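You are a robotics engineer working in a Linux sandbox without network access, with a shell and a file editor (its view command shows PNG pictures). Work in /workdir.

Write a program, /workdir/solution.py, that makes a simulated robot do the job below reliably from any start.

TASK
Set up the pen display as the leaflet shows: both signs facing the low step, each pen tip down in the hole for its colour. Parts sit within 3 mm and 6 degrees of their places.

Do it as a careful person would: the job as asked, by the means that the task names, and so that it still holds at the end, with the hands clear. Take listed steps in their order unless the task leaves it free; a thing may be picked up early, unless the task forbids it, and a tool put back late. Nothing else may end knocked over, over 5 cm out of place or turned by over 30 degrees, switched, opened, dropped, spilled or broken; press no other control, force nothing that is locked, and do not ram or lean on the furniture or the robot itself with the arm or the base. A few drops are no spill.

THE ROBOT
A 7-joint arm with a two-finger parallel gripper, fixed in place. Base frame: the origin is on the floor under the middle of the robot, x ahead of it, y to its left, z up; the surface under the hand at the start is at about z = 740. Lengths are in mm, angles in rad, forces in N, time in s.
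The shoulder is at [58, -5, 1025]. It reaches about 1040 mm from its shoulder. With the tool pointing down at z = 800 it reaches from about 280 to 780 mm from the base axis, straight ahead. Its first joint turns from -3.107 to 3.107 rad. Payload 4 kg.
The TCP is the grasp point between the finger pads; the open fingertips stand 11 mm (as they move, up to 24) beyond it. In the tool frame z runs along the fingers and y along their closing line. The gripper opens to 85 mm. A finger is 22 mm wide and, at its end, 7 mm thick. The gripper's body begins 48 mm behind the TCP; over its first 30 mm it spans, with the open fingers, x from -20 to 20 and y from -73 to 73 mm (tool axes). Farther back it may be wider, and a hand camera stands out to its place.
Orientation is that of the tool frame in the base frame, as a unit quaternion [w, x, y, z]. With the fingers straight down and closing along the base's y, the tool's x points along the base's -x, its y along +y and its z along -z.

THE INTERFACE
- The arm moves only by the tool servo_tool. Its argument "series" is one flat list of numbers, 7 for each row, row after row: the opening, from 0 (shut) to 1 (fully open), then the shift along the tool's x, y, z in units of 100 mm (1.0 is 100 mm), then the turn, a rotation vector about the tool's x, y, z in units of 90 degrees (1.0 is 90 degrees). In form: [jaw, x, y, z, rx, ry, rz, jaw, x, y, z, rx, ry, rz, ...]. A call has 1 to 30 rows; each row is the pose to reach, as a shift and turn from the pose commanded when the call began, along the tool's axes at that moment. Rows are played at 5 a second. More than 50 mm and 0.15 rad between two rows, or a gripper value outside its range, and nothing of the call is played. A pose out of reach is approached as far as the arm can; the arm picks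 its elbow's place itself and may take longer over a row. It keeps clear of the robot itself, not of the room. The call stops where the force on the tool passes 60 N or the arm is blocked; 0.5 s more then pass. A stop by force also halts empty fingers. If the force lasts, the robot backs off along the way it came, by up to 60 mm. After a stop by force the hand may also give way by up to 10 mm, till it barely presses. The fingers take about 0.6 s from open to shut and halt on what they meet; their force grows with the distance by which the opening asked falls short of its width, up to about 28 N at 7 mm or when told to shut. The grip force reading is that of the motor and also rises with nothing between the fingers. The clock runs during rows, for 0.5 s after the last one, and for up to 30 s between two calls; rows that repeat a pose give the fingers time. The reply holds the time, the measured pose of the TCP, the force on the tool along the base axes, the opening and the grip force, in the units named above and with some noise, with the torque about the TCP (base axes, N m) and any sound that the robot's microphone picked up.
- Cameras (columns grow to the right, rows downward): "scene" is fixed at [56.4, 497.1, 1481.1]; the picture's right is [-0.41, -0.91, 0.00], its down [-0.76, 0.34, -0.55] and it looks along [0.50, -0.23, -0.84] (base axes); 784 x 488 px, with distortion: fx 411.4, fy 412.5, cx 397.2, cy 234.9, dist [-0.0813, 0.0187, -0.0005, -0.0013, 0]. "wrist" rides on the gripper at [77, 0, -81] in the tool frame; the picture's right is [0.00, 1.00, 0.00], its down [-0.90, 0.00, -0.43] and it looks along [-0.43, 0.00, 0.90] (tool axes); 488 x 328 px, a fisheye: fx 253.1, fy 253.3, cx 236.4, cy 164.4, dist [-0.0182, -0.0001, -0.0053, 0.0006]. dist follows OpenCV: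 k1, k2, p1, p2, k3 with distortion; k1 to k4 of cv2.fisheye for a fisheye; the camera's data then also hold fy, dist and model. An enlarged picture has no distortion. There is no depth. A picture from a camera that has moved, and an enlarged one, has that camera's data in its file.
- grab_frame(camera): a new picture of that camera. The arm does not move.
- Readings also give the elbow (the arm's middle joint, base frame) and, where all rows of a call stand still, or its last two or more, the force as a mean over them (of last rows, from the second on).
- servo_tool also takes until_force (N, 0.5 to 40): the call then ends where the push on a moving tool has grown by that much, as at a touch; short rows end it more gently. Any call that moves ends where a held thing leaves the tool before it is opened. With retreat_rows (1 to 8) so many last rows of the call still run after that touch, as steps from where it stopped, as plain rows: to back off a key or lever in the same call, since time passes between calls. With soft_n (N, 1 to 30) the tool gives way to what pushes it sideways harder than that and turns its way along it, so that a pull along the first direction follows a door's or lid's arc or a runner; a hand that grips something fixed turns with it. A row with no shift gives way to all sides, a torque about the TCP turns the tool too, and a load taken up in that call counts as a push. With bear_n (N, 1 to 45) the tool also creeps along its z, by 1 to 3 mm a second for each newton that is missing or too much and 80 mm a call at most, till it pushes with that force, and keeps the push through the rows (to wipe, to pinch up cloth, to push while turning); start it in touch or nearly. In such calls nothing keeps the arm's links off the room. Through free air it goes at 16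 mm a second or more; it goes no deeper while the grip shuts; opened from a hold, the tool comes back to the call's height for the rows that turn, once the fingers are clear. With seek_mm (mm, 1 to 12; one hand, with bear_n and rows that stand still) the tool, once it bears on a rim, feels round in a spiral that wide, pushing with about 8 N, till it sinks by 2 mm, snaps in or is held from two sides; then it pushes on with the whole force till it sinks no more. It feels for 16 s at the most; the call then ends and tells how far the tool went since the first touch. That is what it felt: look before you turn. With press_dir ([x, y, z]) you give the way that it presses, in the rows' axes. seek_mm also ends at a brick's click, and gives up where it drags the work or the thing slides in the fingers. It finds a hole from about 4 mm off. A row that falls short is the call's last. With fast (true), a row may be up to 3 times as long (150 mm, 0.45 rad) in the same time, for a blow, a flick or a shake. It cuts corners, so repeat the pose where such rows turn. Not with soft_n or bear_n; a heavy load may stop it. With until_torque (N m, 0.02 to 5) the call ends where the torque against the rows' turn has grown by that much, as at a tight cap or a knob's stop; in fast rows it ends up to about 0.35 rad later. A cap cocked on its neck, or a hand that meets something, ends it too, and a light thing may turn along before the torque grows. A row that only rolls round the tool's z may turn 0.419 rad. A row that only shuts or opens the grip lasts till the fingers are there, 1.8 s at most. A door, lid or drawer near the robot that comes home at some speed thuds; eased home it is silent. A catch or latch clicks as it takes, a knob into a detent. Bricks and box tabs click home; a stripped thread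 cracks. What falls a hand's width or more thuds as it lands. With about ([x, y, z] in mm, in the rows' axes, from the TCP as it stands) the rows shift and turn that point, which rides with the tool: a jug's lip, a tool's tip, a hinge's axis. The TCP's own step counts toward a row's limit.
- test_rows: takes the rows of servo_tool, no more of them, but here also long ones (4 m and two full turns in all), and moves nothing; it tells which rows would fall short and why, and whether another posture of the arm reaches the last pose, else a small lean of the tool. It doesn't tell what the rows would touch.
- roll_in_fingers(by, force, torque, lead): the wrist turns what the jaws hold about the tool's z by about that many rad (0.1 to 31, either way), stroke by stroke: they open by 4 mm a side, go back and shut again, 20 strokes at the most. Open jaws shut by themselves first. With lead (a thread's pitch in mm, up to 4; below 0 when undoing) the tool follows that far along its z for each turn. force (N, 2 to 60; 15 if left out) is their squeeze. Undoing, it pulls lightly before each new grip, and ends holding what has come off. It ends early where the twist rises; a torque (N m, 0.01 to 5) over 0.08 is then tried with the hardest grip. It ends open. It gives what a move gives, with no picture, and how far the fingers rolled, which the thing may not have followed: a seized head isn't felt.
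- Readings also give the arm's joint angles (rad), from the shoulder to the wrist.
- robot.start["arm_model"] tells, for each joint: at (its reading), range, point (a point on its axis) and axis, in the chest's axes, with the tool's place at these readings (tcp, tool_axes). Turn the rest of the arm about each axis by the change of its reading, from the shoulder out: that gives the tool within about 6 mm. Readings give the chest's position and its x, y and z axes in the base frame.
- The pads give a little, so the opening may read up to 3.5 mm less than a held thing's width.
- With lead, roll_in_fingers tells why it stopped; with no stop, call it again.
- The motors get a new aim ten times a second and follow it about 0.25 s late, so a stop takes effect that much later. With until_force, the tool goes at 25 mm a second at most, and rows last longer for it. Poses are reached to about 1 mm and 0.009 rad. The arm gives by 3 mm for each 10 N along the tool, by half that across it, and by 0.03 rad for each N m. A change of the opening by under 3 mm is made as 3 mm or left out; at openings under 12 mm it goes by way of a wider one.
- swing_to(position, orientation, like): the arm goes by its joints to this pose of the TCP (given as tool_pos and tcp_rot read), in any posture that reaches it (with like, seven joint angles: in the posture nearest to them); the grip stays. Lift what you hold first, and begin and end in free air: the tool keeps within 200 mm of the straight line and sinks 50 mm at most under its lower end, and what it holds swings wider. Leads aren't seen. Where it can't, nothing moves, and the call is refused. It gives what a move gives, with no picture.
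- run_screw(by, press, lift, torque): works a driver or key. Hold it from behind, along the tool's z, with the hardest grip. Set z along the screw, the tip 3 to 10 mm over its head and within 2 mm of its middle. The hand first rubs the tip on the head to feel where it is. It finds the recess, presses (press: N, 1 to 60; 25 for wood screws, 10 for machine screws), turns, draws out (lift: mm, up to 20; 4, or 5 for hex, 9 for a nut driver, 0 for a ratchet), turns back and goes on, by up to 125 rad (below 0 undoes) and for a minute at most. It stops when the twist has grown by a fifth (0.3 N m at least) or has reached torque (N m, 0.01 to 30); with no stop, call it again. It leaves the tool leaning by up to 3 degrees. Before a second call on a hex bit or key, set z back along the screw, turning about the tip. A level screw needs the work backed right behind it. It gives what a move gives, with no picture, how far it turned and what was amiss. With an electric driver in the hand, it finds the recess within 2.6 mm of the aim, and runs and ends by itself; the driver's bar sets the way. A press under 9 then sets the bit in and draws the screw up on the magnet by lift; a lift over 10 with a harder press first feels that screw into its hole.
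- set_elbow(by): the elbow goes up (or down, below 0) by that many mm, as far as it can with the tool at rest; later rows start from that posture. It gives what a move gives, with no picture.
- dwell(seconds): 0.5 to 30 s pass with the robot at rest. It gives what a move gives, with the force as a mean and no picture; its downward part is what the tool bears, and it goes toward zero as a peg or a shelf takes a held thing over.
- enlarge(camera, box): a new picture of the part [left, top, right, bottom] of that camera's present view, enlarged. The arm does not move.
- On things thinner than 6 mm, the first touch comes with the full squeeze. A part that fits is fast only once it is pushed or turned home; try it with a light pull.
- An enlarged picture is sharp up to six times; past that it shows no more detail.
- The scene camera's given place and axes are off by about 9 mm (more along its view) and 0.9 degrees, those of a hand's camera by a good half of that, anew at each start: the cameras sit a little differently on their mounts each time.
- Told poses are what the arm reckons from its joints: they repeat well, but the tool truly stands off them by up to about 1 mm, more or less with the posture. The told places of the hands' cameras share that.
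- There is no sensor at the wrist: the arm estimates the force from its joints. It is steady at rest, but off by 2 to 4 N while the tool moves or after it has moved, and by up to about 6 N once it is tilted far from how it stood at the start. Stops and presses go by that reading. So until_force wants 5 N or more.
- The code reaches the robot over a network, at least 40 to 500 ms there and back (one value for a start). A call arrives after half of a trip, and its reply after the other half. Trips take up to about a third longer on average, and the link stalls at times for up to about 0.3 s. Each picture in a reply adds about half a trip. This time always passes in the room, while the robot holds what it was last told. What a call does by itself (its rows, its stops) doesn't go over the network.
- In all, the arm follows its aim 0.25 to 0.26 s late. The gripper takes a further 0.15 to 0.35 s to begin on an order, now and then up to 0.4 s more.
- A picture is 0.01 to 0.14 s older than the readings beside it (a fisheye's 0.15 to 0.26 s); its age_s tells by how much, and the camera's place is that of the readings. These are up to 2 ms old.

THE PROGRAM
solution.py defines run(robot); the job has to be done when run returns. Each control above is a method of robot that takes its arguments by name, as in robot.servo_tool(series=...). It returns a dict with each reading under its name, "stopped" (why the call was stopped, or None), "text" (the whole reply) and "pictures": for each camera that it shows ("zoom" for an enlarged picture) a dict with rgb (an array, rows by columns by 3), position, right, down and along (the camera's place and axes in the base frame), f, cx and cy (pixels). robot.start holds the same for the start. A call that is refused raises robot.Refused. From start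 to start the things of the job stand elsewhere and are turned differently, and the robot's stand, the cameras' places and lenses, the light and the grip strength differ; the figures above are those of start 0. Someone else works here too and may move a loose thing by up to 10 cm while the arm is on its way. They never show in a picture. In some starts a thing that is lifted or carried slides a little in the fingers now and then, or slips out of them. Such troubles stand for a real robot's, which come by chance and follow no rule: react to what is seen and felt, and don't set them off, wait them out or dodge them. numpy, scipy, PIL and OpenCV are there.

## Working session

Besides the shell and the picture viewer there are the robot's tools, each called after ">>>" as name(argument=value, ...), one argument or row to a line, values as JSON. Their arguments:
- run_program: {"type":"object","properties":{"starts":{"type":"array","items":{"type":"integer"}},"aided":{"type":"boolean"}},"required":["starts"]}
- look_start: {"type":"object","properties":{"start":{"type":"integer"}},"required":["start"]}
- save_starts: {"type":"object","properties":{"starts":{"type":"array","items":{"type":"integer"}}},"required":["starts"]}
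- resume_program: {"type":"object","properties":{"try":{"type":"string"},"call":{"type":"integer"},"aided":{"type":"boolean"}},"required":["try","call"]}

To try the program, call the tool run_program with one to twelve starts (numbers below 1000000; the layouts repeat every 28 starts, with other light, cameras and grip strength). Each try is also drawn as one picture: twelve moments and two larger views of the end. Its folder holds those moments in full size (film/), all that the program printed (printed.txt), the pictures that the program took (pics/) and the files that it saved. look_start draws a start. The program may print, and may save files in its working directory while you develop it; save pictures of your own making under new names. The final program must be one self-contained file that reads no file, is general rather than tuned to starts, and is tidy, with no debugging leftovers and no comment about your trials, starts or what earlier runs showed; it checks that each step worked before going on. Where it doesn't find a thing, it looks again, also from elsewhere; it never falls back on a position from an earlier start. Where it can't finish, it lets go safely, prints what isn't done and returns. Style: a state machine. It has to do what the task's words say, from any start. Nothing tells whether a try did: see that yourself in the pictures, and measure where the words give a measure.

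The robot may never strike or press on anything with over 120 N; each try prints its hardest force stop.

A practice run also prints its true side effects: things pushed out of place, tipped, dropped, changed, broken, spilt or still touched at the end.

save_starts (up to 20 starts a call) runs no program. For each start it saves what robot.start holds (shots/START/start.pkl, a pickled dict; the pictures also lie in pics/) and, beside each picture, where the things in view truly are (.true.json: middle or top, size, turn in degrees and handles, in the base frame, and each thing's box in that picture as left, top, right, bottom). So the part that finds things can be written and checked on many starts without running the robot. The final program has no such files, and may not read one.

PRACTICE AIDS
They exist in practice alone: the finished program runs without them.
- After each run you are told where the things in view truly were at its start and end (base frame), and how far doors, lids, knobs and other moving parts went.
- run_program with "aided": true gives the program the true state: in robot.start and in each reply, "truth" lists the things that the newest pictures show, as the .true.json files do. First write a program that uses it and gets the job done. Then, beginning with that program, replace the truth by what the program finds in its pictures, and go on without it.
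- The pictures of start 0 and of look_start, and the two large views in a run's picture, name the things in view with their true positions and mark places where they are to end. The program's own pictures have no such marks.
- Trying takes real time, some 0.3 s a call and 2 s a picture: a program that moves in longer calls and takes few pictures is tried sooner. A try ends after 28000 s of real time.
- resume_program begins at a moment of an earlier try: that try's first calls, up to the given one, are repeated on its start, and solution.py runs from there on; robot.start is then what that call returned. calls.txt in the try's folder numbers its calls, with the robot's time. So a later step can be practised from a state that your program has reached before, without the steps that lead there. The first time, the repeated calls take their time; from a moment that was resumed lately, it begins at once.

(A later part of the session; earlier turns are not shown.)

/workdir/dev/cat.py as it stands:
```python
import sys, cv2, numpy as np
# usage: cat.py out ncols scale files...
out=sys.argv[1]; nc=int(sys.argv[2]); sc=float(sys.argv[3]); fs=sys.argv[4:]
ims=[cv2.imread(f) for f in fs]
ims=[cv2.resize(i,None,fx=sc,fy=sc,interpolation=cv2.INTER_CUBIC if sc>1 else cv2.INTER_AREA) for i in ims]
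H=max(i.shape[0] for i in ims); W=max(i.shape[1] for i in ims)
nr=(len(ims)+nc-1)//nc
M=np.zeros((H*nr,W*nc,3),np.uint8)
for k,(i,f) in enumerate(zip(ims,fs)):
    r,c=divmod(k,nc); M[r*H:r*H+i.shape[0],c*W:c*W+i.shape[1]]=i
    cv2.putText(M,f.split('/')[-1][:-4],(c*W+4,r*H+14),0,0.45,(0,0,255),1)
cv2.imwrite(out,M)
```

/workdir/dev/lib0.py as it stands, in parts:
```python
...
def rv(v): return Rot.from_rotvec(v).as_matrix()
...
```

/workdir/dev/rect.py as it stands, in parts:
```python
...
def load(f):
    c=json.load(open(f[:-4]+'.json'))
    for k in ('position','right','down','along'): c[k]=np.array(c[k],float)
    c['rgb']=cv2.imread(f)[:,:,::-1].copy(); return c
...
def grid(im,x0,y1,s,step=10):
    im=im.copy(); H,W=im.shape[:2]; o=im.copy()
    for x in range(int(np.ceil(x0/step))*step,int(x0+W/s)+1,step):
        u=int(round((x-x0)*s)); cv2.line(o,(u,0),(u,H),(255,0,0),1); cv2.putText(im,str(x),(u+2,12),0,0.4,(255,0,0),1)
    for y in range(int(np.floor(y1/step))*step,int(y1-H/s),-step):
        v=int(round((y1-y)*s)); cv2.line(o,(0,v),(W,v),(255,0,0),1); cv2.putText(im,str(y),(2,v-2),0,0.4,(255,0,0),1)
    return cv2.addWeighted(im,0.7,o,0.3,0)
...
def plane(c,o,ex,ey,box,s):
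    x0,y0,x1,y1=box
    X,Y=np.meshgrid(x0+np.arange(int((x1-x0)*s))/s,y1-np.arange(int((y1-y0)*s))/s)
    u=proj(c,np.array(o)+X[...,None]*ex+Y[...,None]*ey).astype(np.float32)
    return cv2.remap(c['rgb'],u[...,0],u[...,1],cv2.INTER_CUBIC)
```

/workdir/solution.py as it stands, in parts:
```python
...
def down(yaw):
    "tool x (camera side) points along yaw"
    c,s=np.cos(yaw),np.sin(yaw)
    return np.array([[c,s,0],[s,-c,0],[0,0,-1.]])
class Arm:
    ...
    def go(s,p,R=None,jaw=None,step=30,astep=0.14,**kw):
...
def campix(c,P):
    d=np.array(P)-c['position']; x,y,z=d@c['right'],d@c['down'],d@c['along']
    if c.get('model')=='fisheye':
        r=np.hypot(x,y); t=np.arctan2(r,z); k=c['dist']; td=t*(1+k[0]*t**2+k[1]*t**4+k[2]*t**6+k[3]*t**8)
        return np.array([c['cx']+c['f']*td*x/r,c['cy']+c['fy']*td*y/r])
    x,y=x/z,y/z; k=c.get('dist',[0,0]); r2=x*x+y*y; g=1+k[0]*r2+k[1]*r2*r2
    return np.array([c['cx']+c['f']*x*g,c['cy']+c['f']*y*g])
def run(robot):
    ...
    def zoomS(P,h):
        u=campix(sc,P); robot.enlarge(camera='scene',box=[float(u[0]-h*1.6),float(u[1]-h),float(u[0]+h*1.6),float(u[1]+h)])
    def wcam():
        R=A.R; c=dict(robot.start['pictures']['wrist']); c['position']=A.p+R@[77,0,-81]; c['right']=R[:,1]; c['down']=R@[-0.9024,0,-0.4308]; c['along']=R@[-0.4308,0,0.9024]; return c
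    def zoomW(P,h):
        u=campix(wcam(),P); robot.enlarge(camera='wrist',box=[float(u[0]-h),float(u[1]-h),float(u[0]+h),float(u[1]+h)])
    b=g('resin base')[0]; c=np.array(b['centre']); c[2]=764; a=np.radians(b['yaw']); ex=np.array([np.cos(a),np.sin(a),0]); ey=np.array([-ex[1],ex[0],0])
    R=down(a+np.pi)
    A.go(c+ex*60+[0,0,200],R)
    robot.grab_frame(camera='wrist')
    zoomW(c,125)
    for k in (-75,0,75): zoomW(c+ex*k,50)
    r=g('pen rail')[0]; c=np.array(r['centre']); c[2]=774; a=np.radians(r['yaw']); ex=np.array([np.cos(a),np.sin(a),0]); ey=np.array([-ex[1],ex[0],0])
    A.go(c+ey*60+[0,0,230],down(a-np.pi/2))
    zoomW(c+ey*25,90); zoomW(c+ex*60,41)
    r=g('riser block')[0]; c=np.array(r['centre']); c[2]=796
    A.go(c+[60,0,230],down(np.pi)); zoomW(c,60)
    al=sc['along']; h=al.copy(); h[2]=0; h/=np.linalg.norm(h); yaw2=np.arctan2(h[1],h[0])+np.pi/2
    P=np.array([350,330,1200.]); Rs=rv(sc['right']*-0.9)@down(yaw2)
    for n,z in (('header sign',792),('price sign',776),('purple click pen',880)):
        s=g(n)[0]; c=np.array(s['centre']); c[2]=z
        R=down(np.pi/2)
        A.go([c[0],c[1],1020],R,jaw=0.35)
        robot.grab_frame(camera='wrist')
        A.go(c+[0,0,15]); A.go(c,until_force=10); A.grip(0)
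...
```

>>> run_program(
  starts=[0],
  aided=true,
)

```text
start 0: the program crashed; ended at 2 s after 3 calls; force stops 0; side effects: none; picture: runs/007_start0/film.png
truly, at the start (base frame, mm): resin base middle [396.0, 83.0, 752.0], turned -9.0 degrees; stepped side middle [545.0, 426.0, 846.0], turned -105.0 degrees; stepped side middle [526.0, 354.0, 846.0], turned -105.0 degrees; riser block middle [526.0, 273.0, 777.0], turned 54.0 degrees; pen rail middle [367.0, 396.0, 770.0], turned -105.0 degrees; pen rail middle [422.0, 382.0, 770.0], turned -105.0 degrees; header sign middle [570.0, -180.0, 775.0], turned -90.0 degrees; price sign middle [505.0, -180.0, 766.0], turned -90.0 degrees; green click pen middle [365.0, -239.0, 830.0], turned -90.0 degrees; blue click pen middle [425.0, -179.0, 830.0], turned -90.0 degrees; purple click pen middle [364.0, -121.0, 830.0], turned -90.0 degrees; red click pen middle [424.0, -241.0, 830.0], turned -90.0 degrees; gold click pen middle [425.0, -119.0, 830.0], turned -90.0 degrees; pink click pen middle [365.0, -179.0, 830.0], turned -90.0 degrees; stand parts board middle [472.0, 368.0, 753.0], turned -105.0 degrees; pen display leaflet middle [773.0, 195.0, 873.0], turned -89.0 degrees
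truly, at the end (base frame, mm): resin base middle [396.0, 83.0, 752.0], turned -9.0 degrees; stepped side middle [545.0, 426.0, 846.0], turned -105.0 degrees; stepped side middle [526.0, 354.0, 846.0], turned -105.0 degrees; riser block middle [526.0, 273.0, 777.0], turned 54.0 degrees; pen rail middle [367.0, 396.0, 770.0], turned -105.0 degrees; pen rail middle [422.0, 382.0, 770.0], turned -105.0 degrees; header sign middle [570.0, -180.0, 775.0], turned -90.0 degrees; price sign middle [505.0, -180.0, 766.0], turned -90.0 degrees; green click pen middle [365.0, -239.0, 830.0], turned -90.0 degrees; blue click pen middle [425.0, -179.0, 830.0], turned -90.0 degrees; purple click pen middle [364.0, -121.0, 830.0], turned -90.0 degrees; red click pen middle [424.0, -241.0, 830.0], turned -90.0 degrees; gold click pen middle [425.0, -119.0, 830.0], turned -90.0 degrees; pink click pen middle [365.0, -179.0, 830.0], turned -90.0 degrees; pen and sign board middle [465.0, -180.0, 769.0], turned -90.0 degrees; pen display leaflet middle [773.0, 195.0, 873.0], turned -89.0 degrees
go [455.3  73.6 964. ] err [-0.1 -0.3 -0.4] [ 0.0005  0.006  -0.0011] f [-0.4 -1.   1.7] w 85.3 q [-0.38   0.419 -0.782  1.747  0.323  1.114  2.48 ] t 1.5
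Traceback (most recent call last):
  File "solution.py", line 61, in run
    zoomW(c,125)
    ~~~~~^^^^^^^
  File "solution.py", line 56, in zoomW
    u=campix(wcam(),P); robot.enlarge(camera='wrist',box=[float(u[0]-h),float(u[1]-h),float(u[0]+h),float(u[1]+h)])
                        ~~~~~~~~~~~~~^^^^^^^^^^^^^^^^^^^^^^^^^^^^^^^^^^^^^^^^^^^^^^^^^^^^^^^^^^^^^^^^^^^^^^^^^^^^^^
Refused: -56.77262893369195 is not a number from 0 to 328
```

```bash
cd /workdir; python3 - <<'E'
s=open('solution.py').read()
s=s.replace("u=campix(sc,P); robot","u=np.clip(campix(sc,P),[h*1.6,h],[784-h*1.6,488-h]); robot")
s=s.replace("u=campix(wcam(),P); robot","u=np.clip(campix(wcam(),P),[h,h],[488-h,328-h]); robot")
s=s.replace("A.go(c+ex*60+[0,0,200],R)","R=down(a+np.pi/2); A.go(c+[0,0,160],R)")
s=s.replace("A.go(c+ey*60+[0,0,230]","A.go(c+ey*20+[0,0,215]").replace("c+[60,0,230]","c+[0,0,200]")
open('solution.py','w').write(s)
E
```

```text
(no output)
```

>>> run_program(
  starts=[0],
  aided=true,
)

```text
start 0: the program ran to its end; ended at 137 s after 76 calls; force stops 0; side effects: none; picture: runs/008_start0/film.png
truly, at the start (base frame, mm): resin base middle [396.0, 83.0, 752.0], turned -9.0 degrees; stepped side middle [545.0, 426.0, 846.0], turned -105.0 degrees; stepped side middle [526.0, 354.0, 846.0], turned -105.0 degrees; riser block middle [526.0, 273.0, 777.0], turned 54.0 degrees; pen rail middle [367.0, 396.0, 770.0], turned -105.0 degrees; pen rail middle [422.0, 382.0, 770.0], turned -105.0 degrees; header sign middle [570.0, -180.0, 775.0], turned -90.0 degrees; price sign middle [505.0, -180.0, 766.0], turned -90.0 degrees; green click pen middle [365.0, -239.0, 830.0], turned -90.0 degrees; blue click pen middle [425.0, -179.0, 830.0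], turned -90.0 degrees; purple click pen middle [364.0, -121.0, 830.0], turned -90.0 degrees; red click pen middle [424.0, -241.0, 830.0], turned -90.0 degrees; gold click pen middle [425.0, -119.0, 830.0], turned -90.0 degrees; pink click pen middle [365.0, -179.0, 830.0], turned -90.0 degrees; stand parts board middle [472.0, 368.0, 753.0], turned -105.0 degrees; pen display leaflet middle [773.0, 195.0, 873.0], turned -89.0 degrees
truly, at the end (base frame, mm): resin base middle [396.0, 83.0, 752.0], turned -9.0 degrees; stepped side middle [545.0, 426.0, 846.0], turned -105.0 degrees; stepped side middle [526.0, 354.0, 846.0], turned -105.0 degrees; riser block middle [526.0, 273.0, 777.0], turned 54.0 degrees; pen rail middle [367.0, 396.0, 770.0], turned -105.0 degrees; pen rail middle [422.0, 382.0, 770.0], turned -105.0 degrees; header sign middle [572.0, -180.0, 775.0], turned -90.0 degrees; price sign middle [499.0, -180.0, 771.0], turned -90.0 degrees; green click pen middle [363.0, -239.0, 830.0], turned -90.0 degrees; blue click pen middle [423.0, -179.0, 830.0], turned -90.0 degrees; purple click pen middle [364.0, -121.0, 830.0], turned -90.0 degrees; red click pen middle [423.0, -241.0, 830.0], turned -90.0 degrees; gold click pen middle [423.0, -119.0, 830.0], turned -90.0 degrees; pink click pen middle [363.0, -179.0, 830.0], turned -90.0 degrees; pen and sign board middle [465.0, -180.0, 769.0], turned -90.0 degrees
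1  0.6] w 4.1 q [-0.637  0.684 -0.389  1.679  0.325  0.843  1.682] t 95.8
STOP stopped in row 2: the force on the tool changed by as much as was asked; the commanded pose now lies on the row's line, as far along as the tool got
go [ 505. -180.  776.] err [ 0.9 -1.  17.2] [ 0.0014 -0.0014  0.0028] f [-2.2 -0.3  1.6] w 4.1 q [-0.616  0.757 -0.358  1.707  0.36   0.744  1.655] t 98.7
grip 30.0 0.1 [-2.  -0.4  1.1]
go [ 505. -180. 1020.] err [-0.6  0.2  0. ] [0. 0. 0.] f [ 0.4  0.3 -1.3] w 30.0 q [-0.681  0.471 -0.468  1.382  0.209  1.335  1.78 ] t 103.2
go [ 364. -121. 1020.] err [-0.9  0.7 -0.6] [-0.0014 -0.0042 -0.0071] f [ 0.  -1.9  0.3] w 30.0 q [-0.833  0.099 -0.494  1.859  0.051  1.189  1.888] t 105.1
go [ 364. -121.  895.] err [-0.4  0.8 -0.6] [ 0.     -0.0028 -0.0057] f [ 0.  -1.1  0.2] w 30.0 q [-0.749  0.298 -0.452  2.105  0.183  0.773  1.747] t 107.2
go [ 364. -121.  880.] err [ 0.   1.1 -0.8] [ 0.     -0.0028 -0.0057] f [-0.5 -1.2  0.2] w 30.0 q [-0.731  0.33  -0.438  2.129  0.209  0.719  1.721] t 108.5
grip 11.1 27.8 [-0.4 -1.2  0.3]
go [ 364. -121.  940.] err [-0.4  1.3  0.6] [ 0.     -0.0028 -0.0071] f [-0.1 -1.  -0.3] w 11.1 q [-0.784  0.211 -0.475  2.026  0.119  0.929  1.812] t 112.6
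go [ 364. -121. 1100.] err [-0.7  0.3  0. ] [ 0.     -0.0028 -0.0057] f [ 0.8 -2.   0.6] w 11.1 q [-0.813  0.049 -0.452  1.641  0.021  1.454  1.925] t 114.9
go [ 350.  330. 1200.] err [ 1.4  1.6 -0.3] [-0.0011  0.0017 -0.007 ] f [-0.5 -2.1 -1.1] w 11.1 q [ 0.4    0.45  -0.892  0.927  0.363  1.901  0.023] t 119.0
go [ 350.  330. 1200.] err [1.2 0.6 0.4] [ 0.0018  0.0016 -0.0049] f [-2.  -0.6  0.6] w 11.1 q [ 0.059  0.803 -1.07   0.831 -0.229  1.981  0.049] t 121.1
go [ 350.  330. 1200.] err [ 1.9  0.7 -0.2] [-0.0011  0.0017 -0.0042] f [-0.9 -1.1  0.2] w 11.1 q [ 0.403  0.445 -0.876  0.929  0.356  1.897  0.031] t 124.1
go [ 364. -121. 1100.] err [-0.8  0.8 -0.4] [-0.0014 -0.0042 -0.0071] f [-0.5 -0.6  0. ] w 11.1 q [-0.819  0.047 -0.459  1.642  0.023  1.452  1.92 ] t 128.2
go [ 364. -121.  940.] err [-0.3  0.8 -0.8] [-0.0014 -0.0042 -0.0071] f [ 0.  -1.5  0.7] w 11.1 q [-0.824  0.22  -0.524  2.026  0.138  0.925  1.791] t 130.2
go [ 364. -121.  880.] err [-0.5  1.2 -0.5] [-0.0014 -0.0042 -0.0085] f [-2.5  0.4  1.6] w 11.1 q [-0.763  0.335 -0.48   2.129  0.23   0.723  1.696] t 133.3
grip 30.5 0.0 [-2.5  0.1  1.9]
go [ 364. -121. 1020.] err [-0.5  0.9 -0.1] [-0.0014 -0.0014 -0.0071] f [-1.1 -0.2 -0.8] w 30.5 q [-0.855  0.106 -0.52   1.852  0.058  1.196  1.88 ] t 136.8
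```

```bash
cd /workdir; grep -A1 STOP runs/008_start0/printed.txt | cut -c1-120; P=runs/008_start0/pics; ls $P | grep png | tr '\n' ' '; F=($(ls $P/*.png | tail -n +3)); python3 dev/cat.py dev/a.png 4 0.9 ${F[@]:0:8}; python3 dev/cat.py dev/b.png 3 1 $(ls $P/*wrist.png | tail -n 9); python3 dev/cat.py dev/c.png 3 0.8 $(ls $P/*zoom.png | tail -n 9)
```

```text
STOP stopped in row 2: the force on the tool changed by as much as was asked; the commanded pose now lies on the row's l
go [ 570. -180.  792.] err [ 0.4 -0.3  7.3] [-0.0014 -0.0014 -0.0028] f [-1.6 -2.6  3.3] w 4.1 q [-0.572  0.855 -0.41   
--
STOP stopped in row 1: the force on the tool changed by as much as was asked; the commanded pose now lies on the row's l
go [ 505. -180.  776.] err [-0.9  0.6  5.2] [-0.      0.0028  0.0028] f [-2.5 -0.3  2.1] w 30.0 q [-0.625  0.782 -0.377 
--
STOP stopped in row 2: the force on the tool changed by as much as was asked; the commanded pose now lies on the row's l
go [ 505. -180.  776.] err [ 0.9 -1.  17.2] [ 0.0014 -0.0014  0.0028] f [-2.2 -0.3  1.6] w 4.1 q [-0.616  0.757 -0.358  
000_scene.png 000_wrist.png 002_wrist.png 003_zoom.png 004_zoom.png 005_zoom.png 006_zoom.png 009_zoom.png 010_zoom.png 012_zoom.png 015_wrist.png 020_wrist.png 022_wrist.png 028_zoom.png 029_zoom.png 040_wrist.png 045_wrist.png 047_wrist.png 053_zoom.png 054_zoom.png 056_zoom.png 059_zoom.png 061_zoom.png 075_wrist.png 080_wrist.png 082_wrist.png 087_zoom.png 088_zoom.png 
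```

View /workdir/dev/a.png

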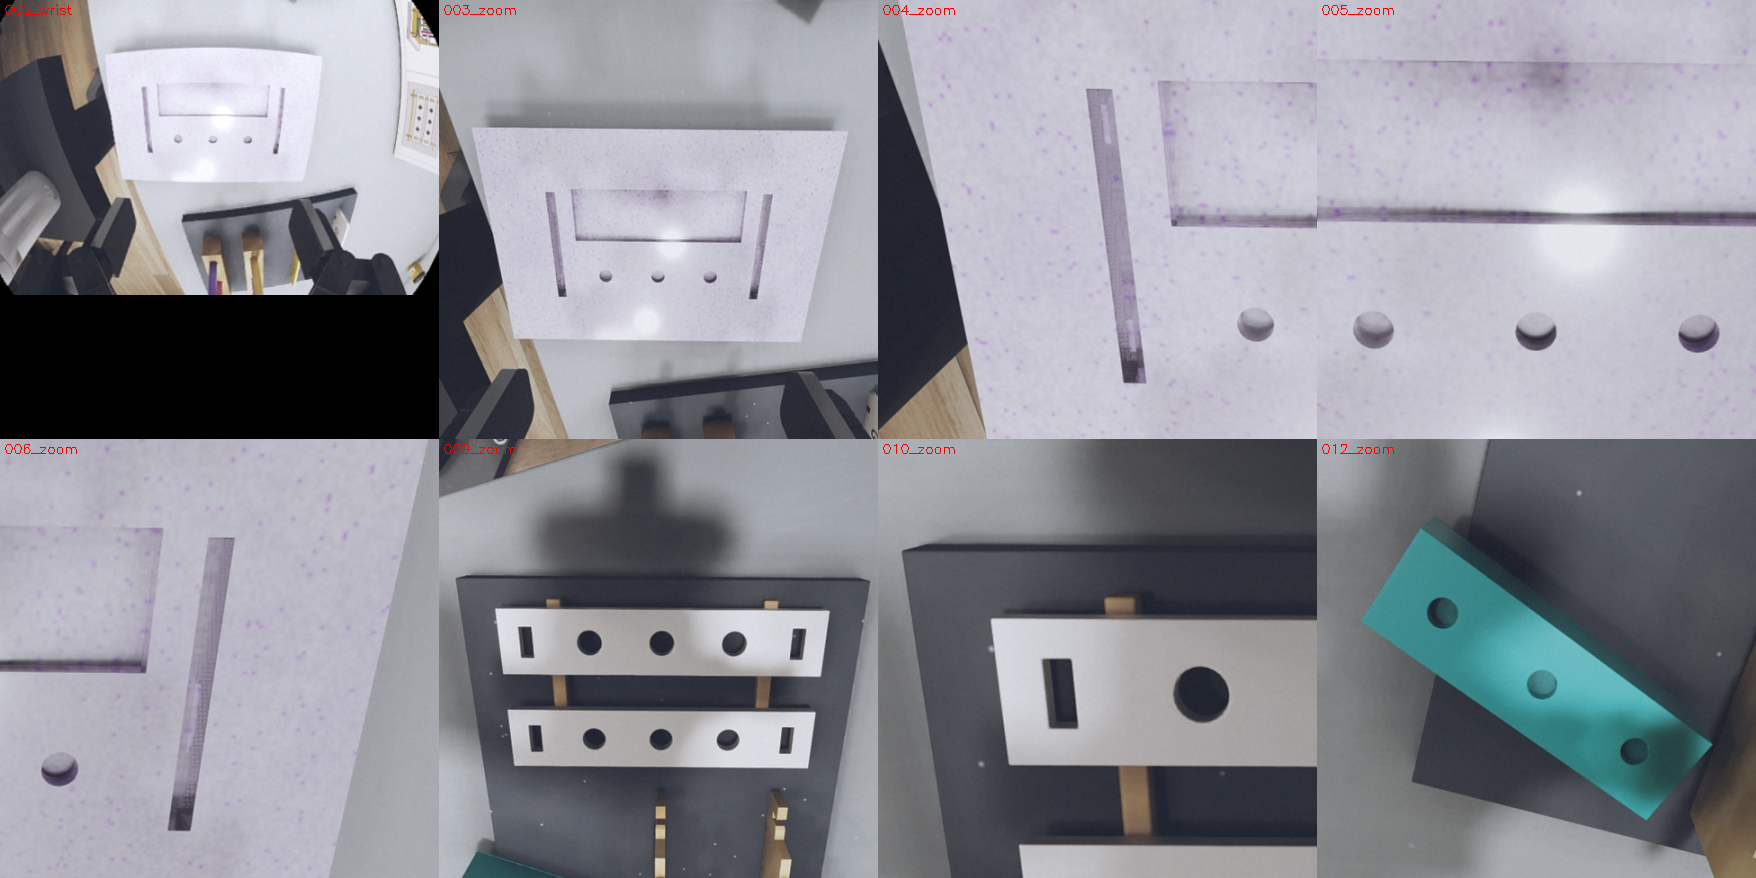

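View /workdir/dev/b.png

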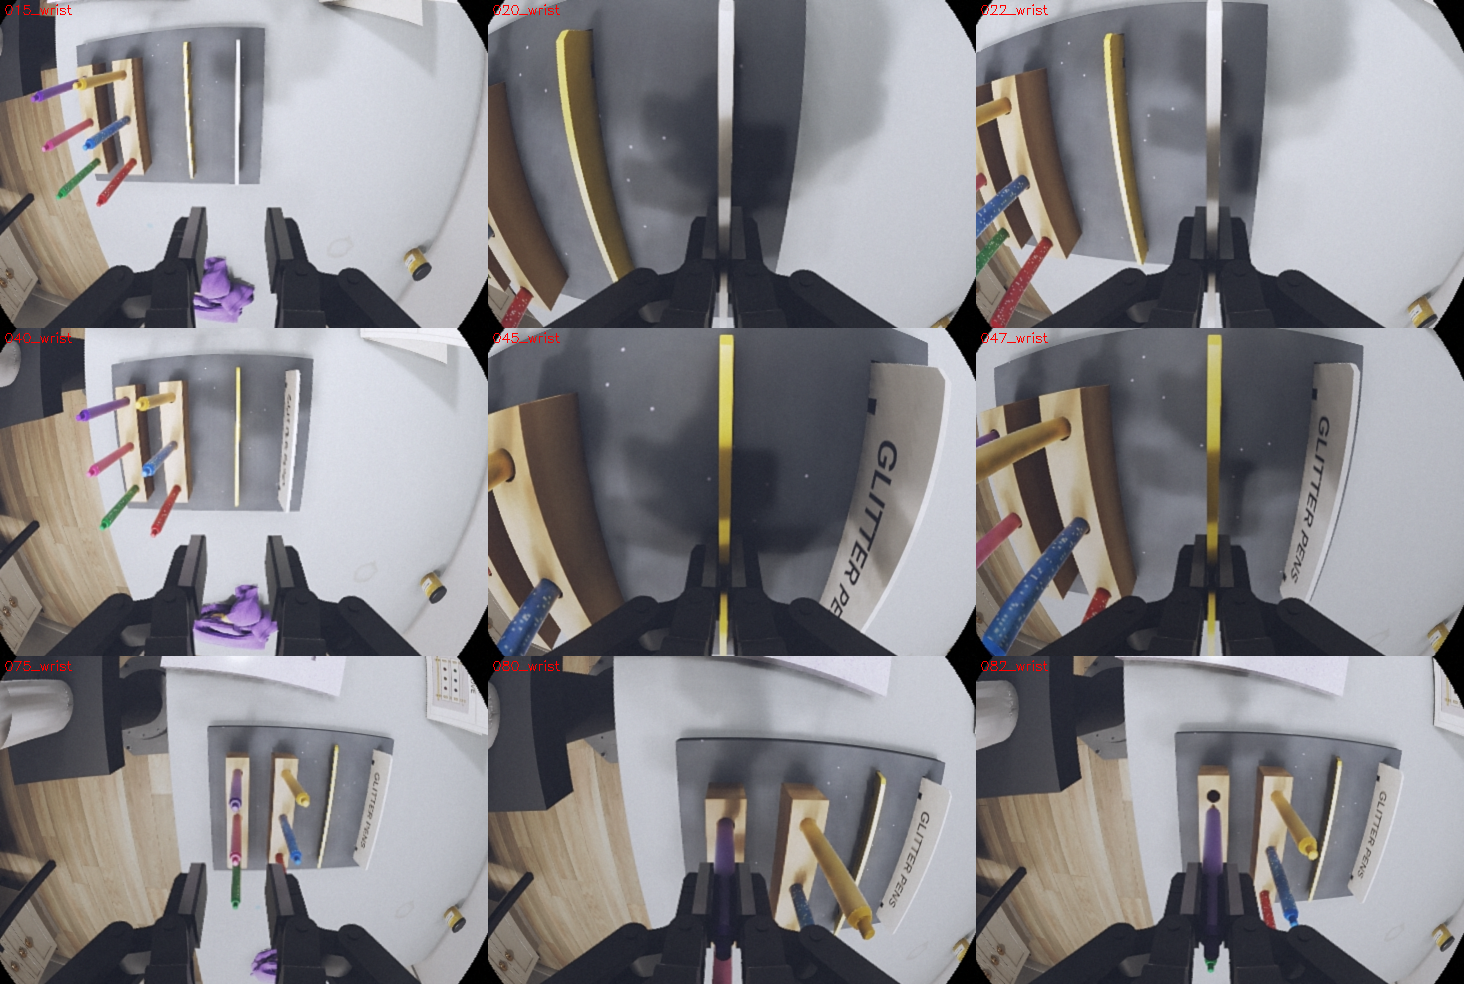

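View /workdir/dev/c.png

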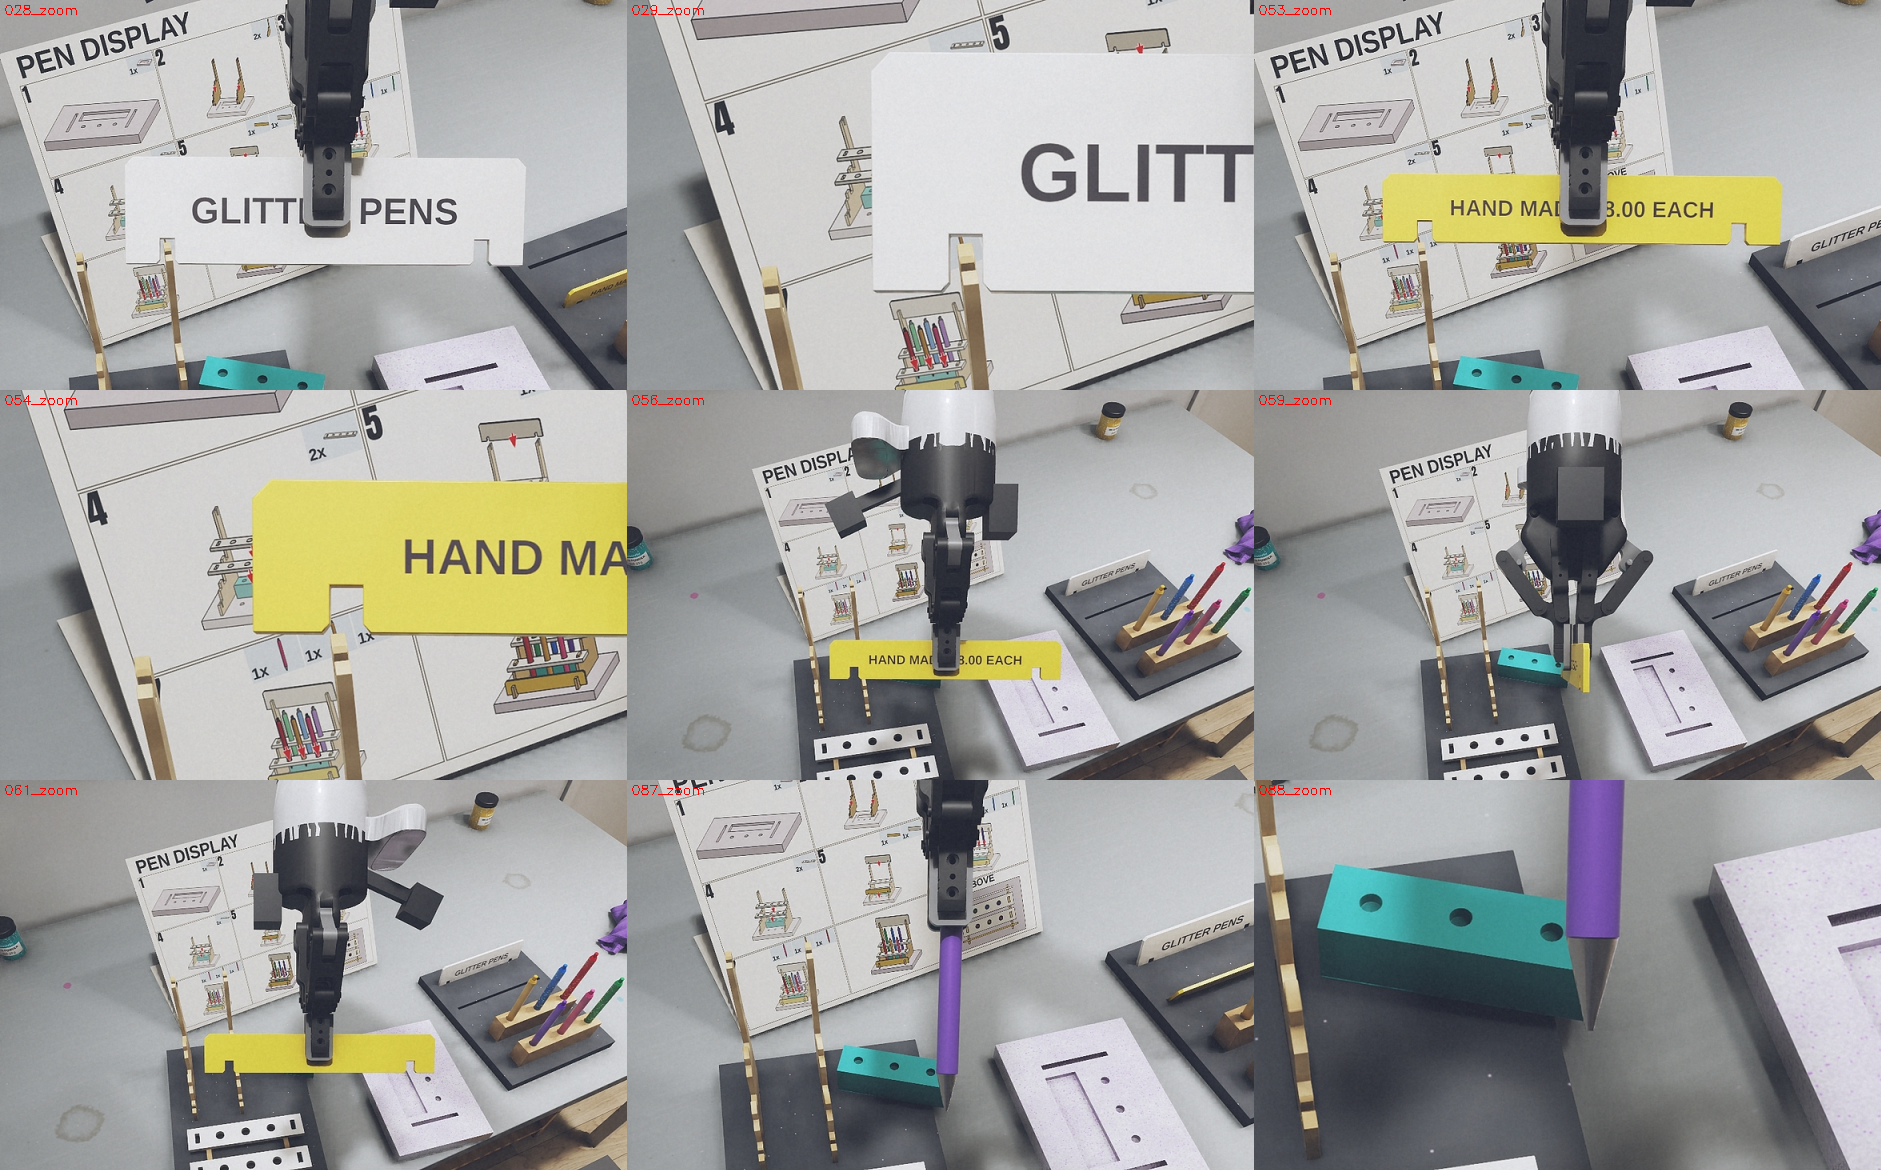

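```bash
cd /workdir/dev; cat > t.py <<'E'
from rect import *
from lib0 import *
D='/workdir/runs/008_start0/pics/'
a=np.radians(-9); ex=np.array([np.cos(a),np.sin(a),0]); ey=np.array([-ex[1],ex[0],0])
c=load(D+'003_zoom.png')
im1=grid(plane(c,[396,83,764],ex,ey,(-130,-90,130,90),4),-130,90,4)
a=np.radians(-105); ex=np.array([np.cos(a),np.sin(a),0]); ey=np.array([-ex[1],ex[0],0])
c=load(D+'009_zoom.png')
im2=grid(plane(c,[367,396,774],ex,ey,(-130,-40,130,90),4),-130,90,4)
cv2.imwrite('a.png',np.vstack([im1,im2])[:,:,::-1])
c=load(D+'028_zoom.png')
al=c['along']; h=al.copy(); h[2]=0; h/=np.linalg.norm(h); yaw2=np.arctan2(h[1],h[0])+np.pi/2
R=rv(c['right']*-0.9)@down(yaw2); P=np.array([350.5,330,1200.2])
n=R[:,1]*np.sign(R[:,1]@(c['position']-P))
i1=grid(plane(load(D+'029_zoom.png'),P+n*2,-R[:,0],-R[:,2],(-100,-48,-40,15),10),-100,15,10,5)
i2=grid(plane(load(D+'054_zoom.png'),P+n*2,-R[:,0],-R[:,2],(-100,-48,-40,15),10),-100,15,10,5)
i3=grid(plane(load(D+'088_zoom.png'),P,-R[:,0],-R[:,2],(-15,-143,15,-80),10),-15,-80,10,5)
P2=P+R[:,2]*80
j1=grid(plane(load(D+'056_zoom.png'),P2,-R[:,0],-R[:,2],(-125,-35,125,210),3),-125,210,3,20)
j2=grid(plane(load(D+'059_zoom.png'),P2,-R[:,0],-R[:,2],(-125,-35,125,210),3),-125,210,3,20)
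cv2.imwrite('b.png',np.vstack([np.hstack([i1,i2,i3]),np.hstack([j1,j2])])[:,:,::-1])
E
python3 t.py
```

```text
(no output)
```

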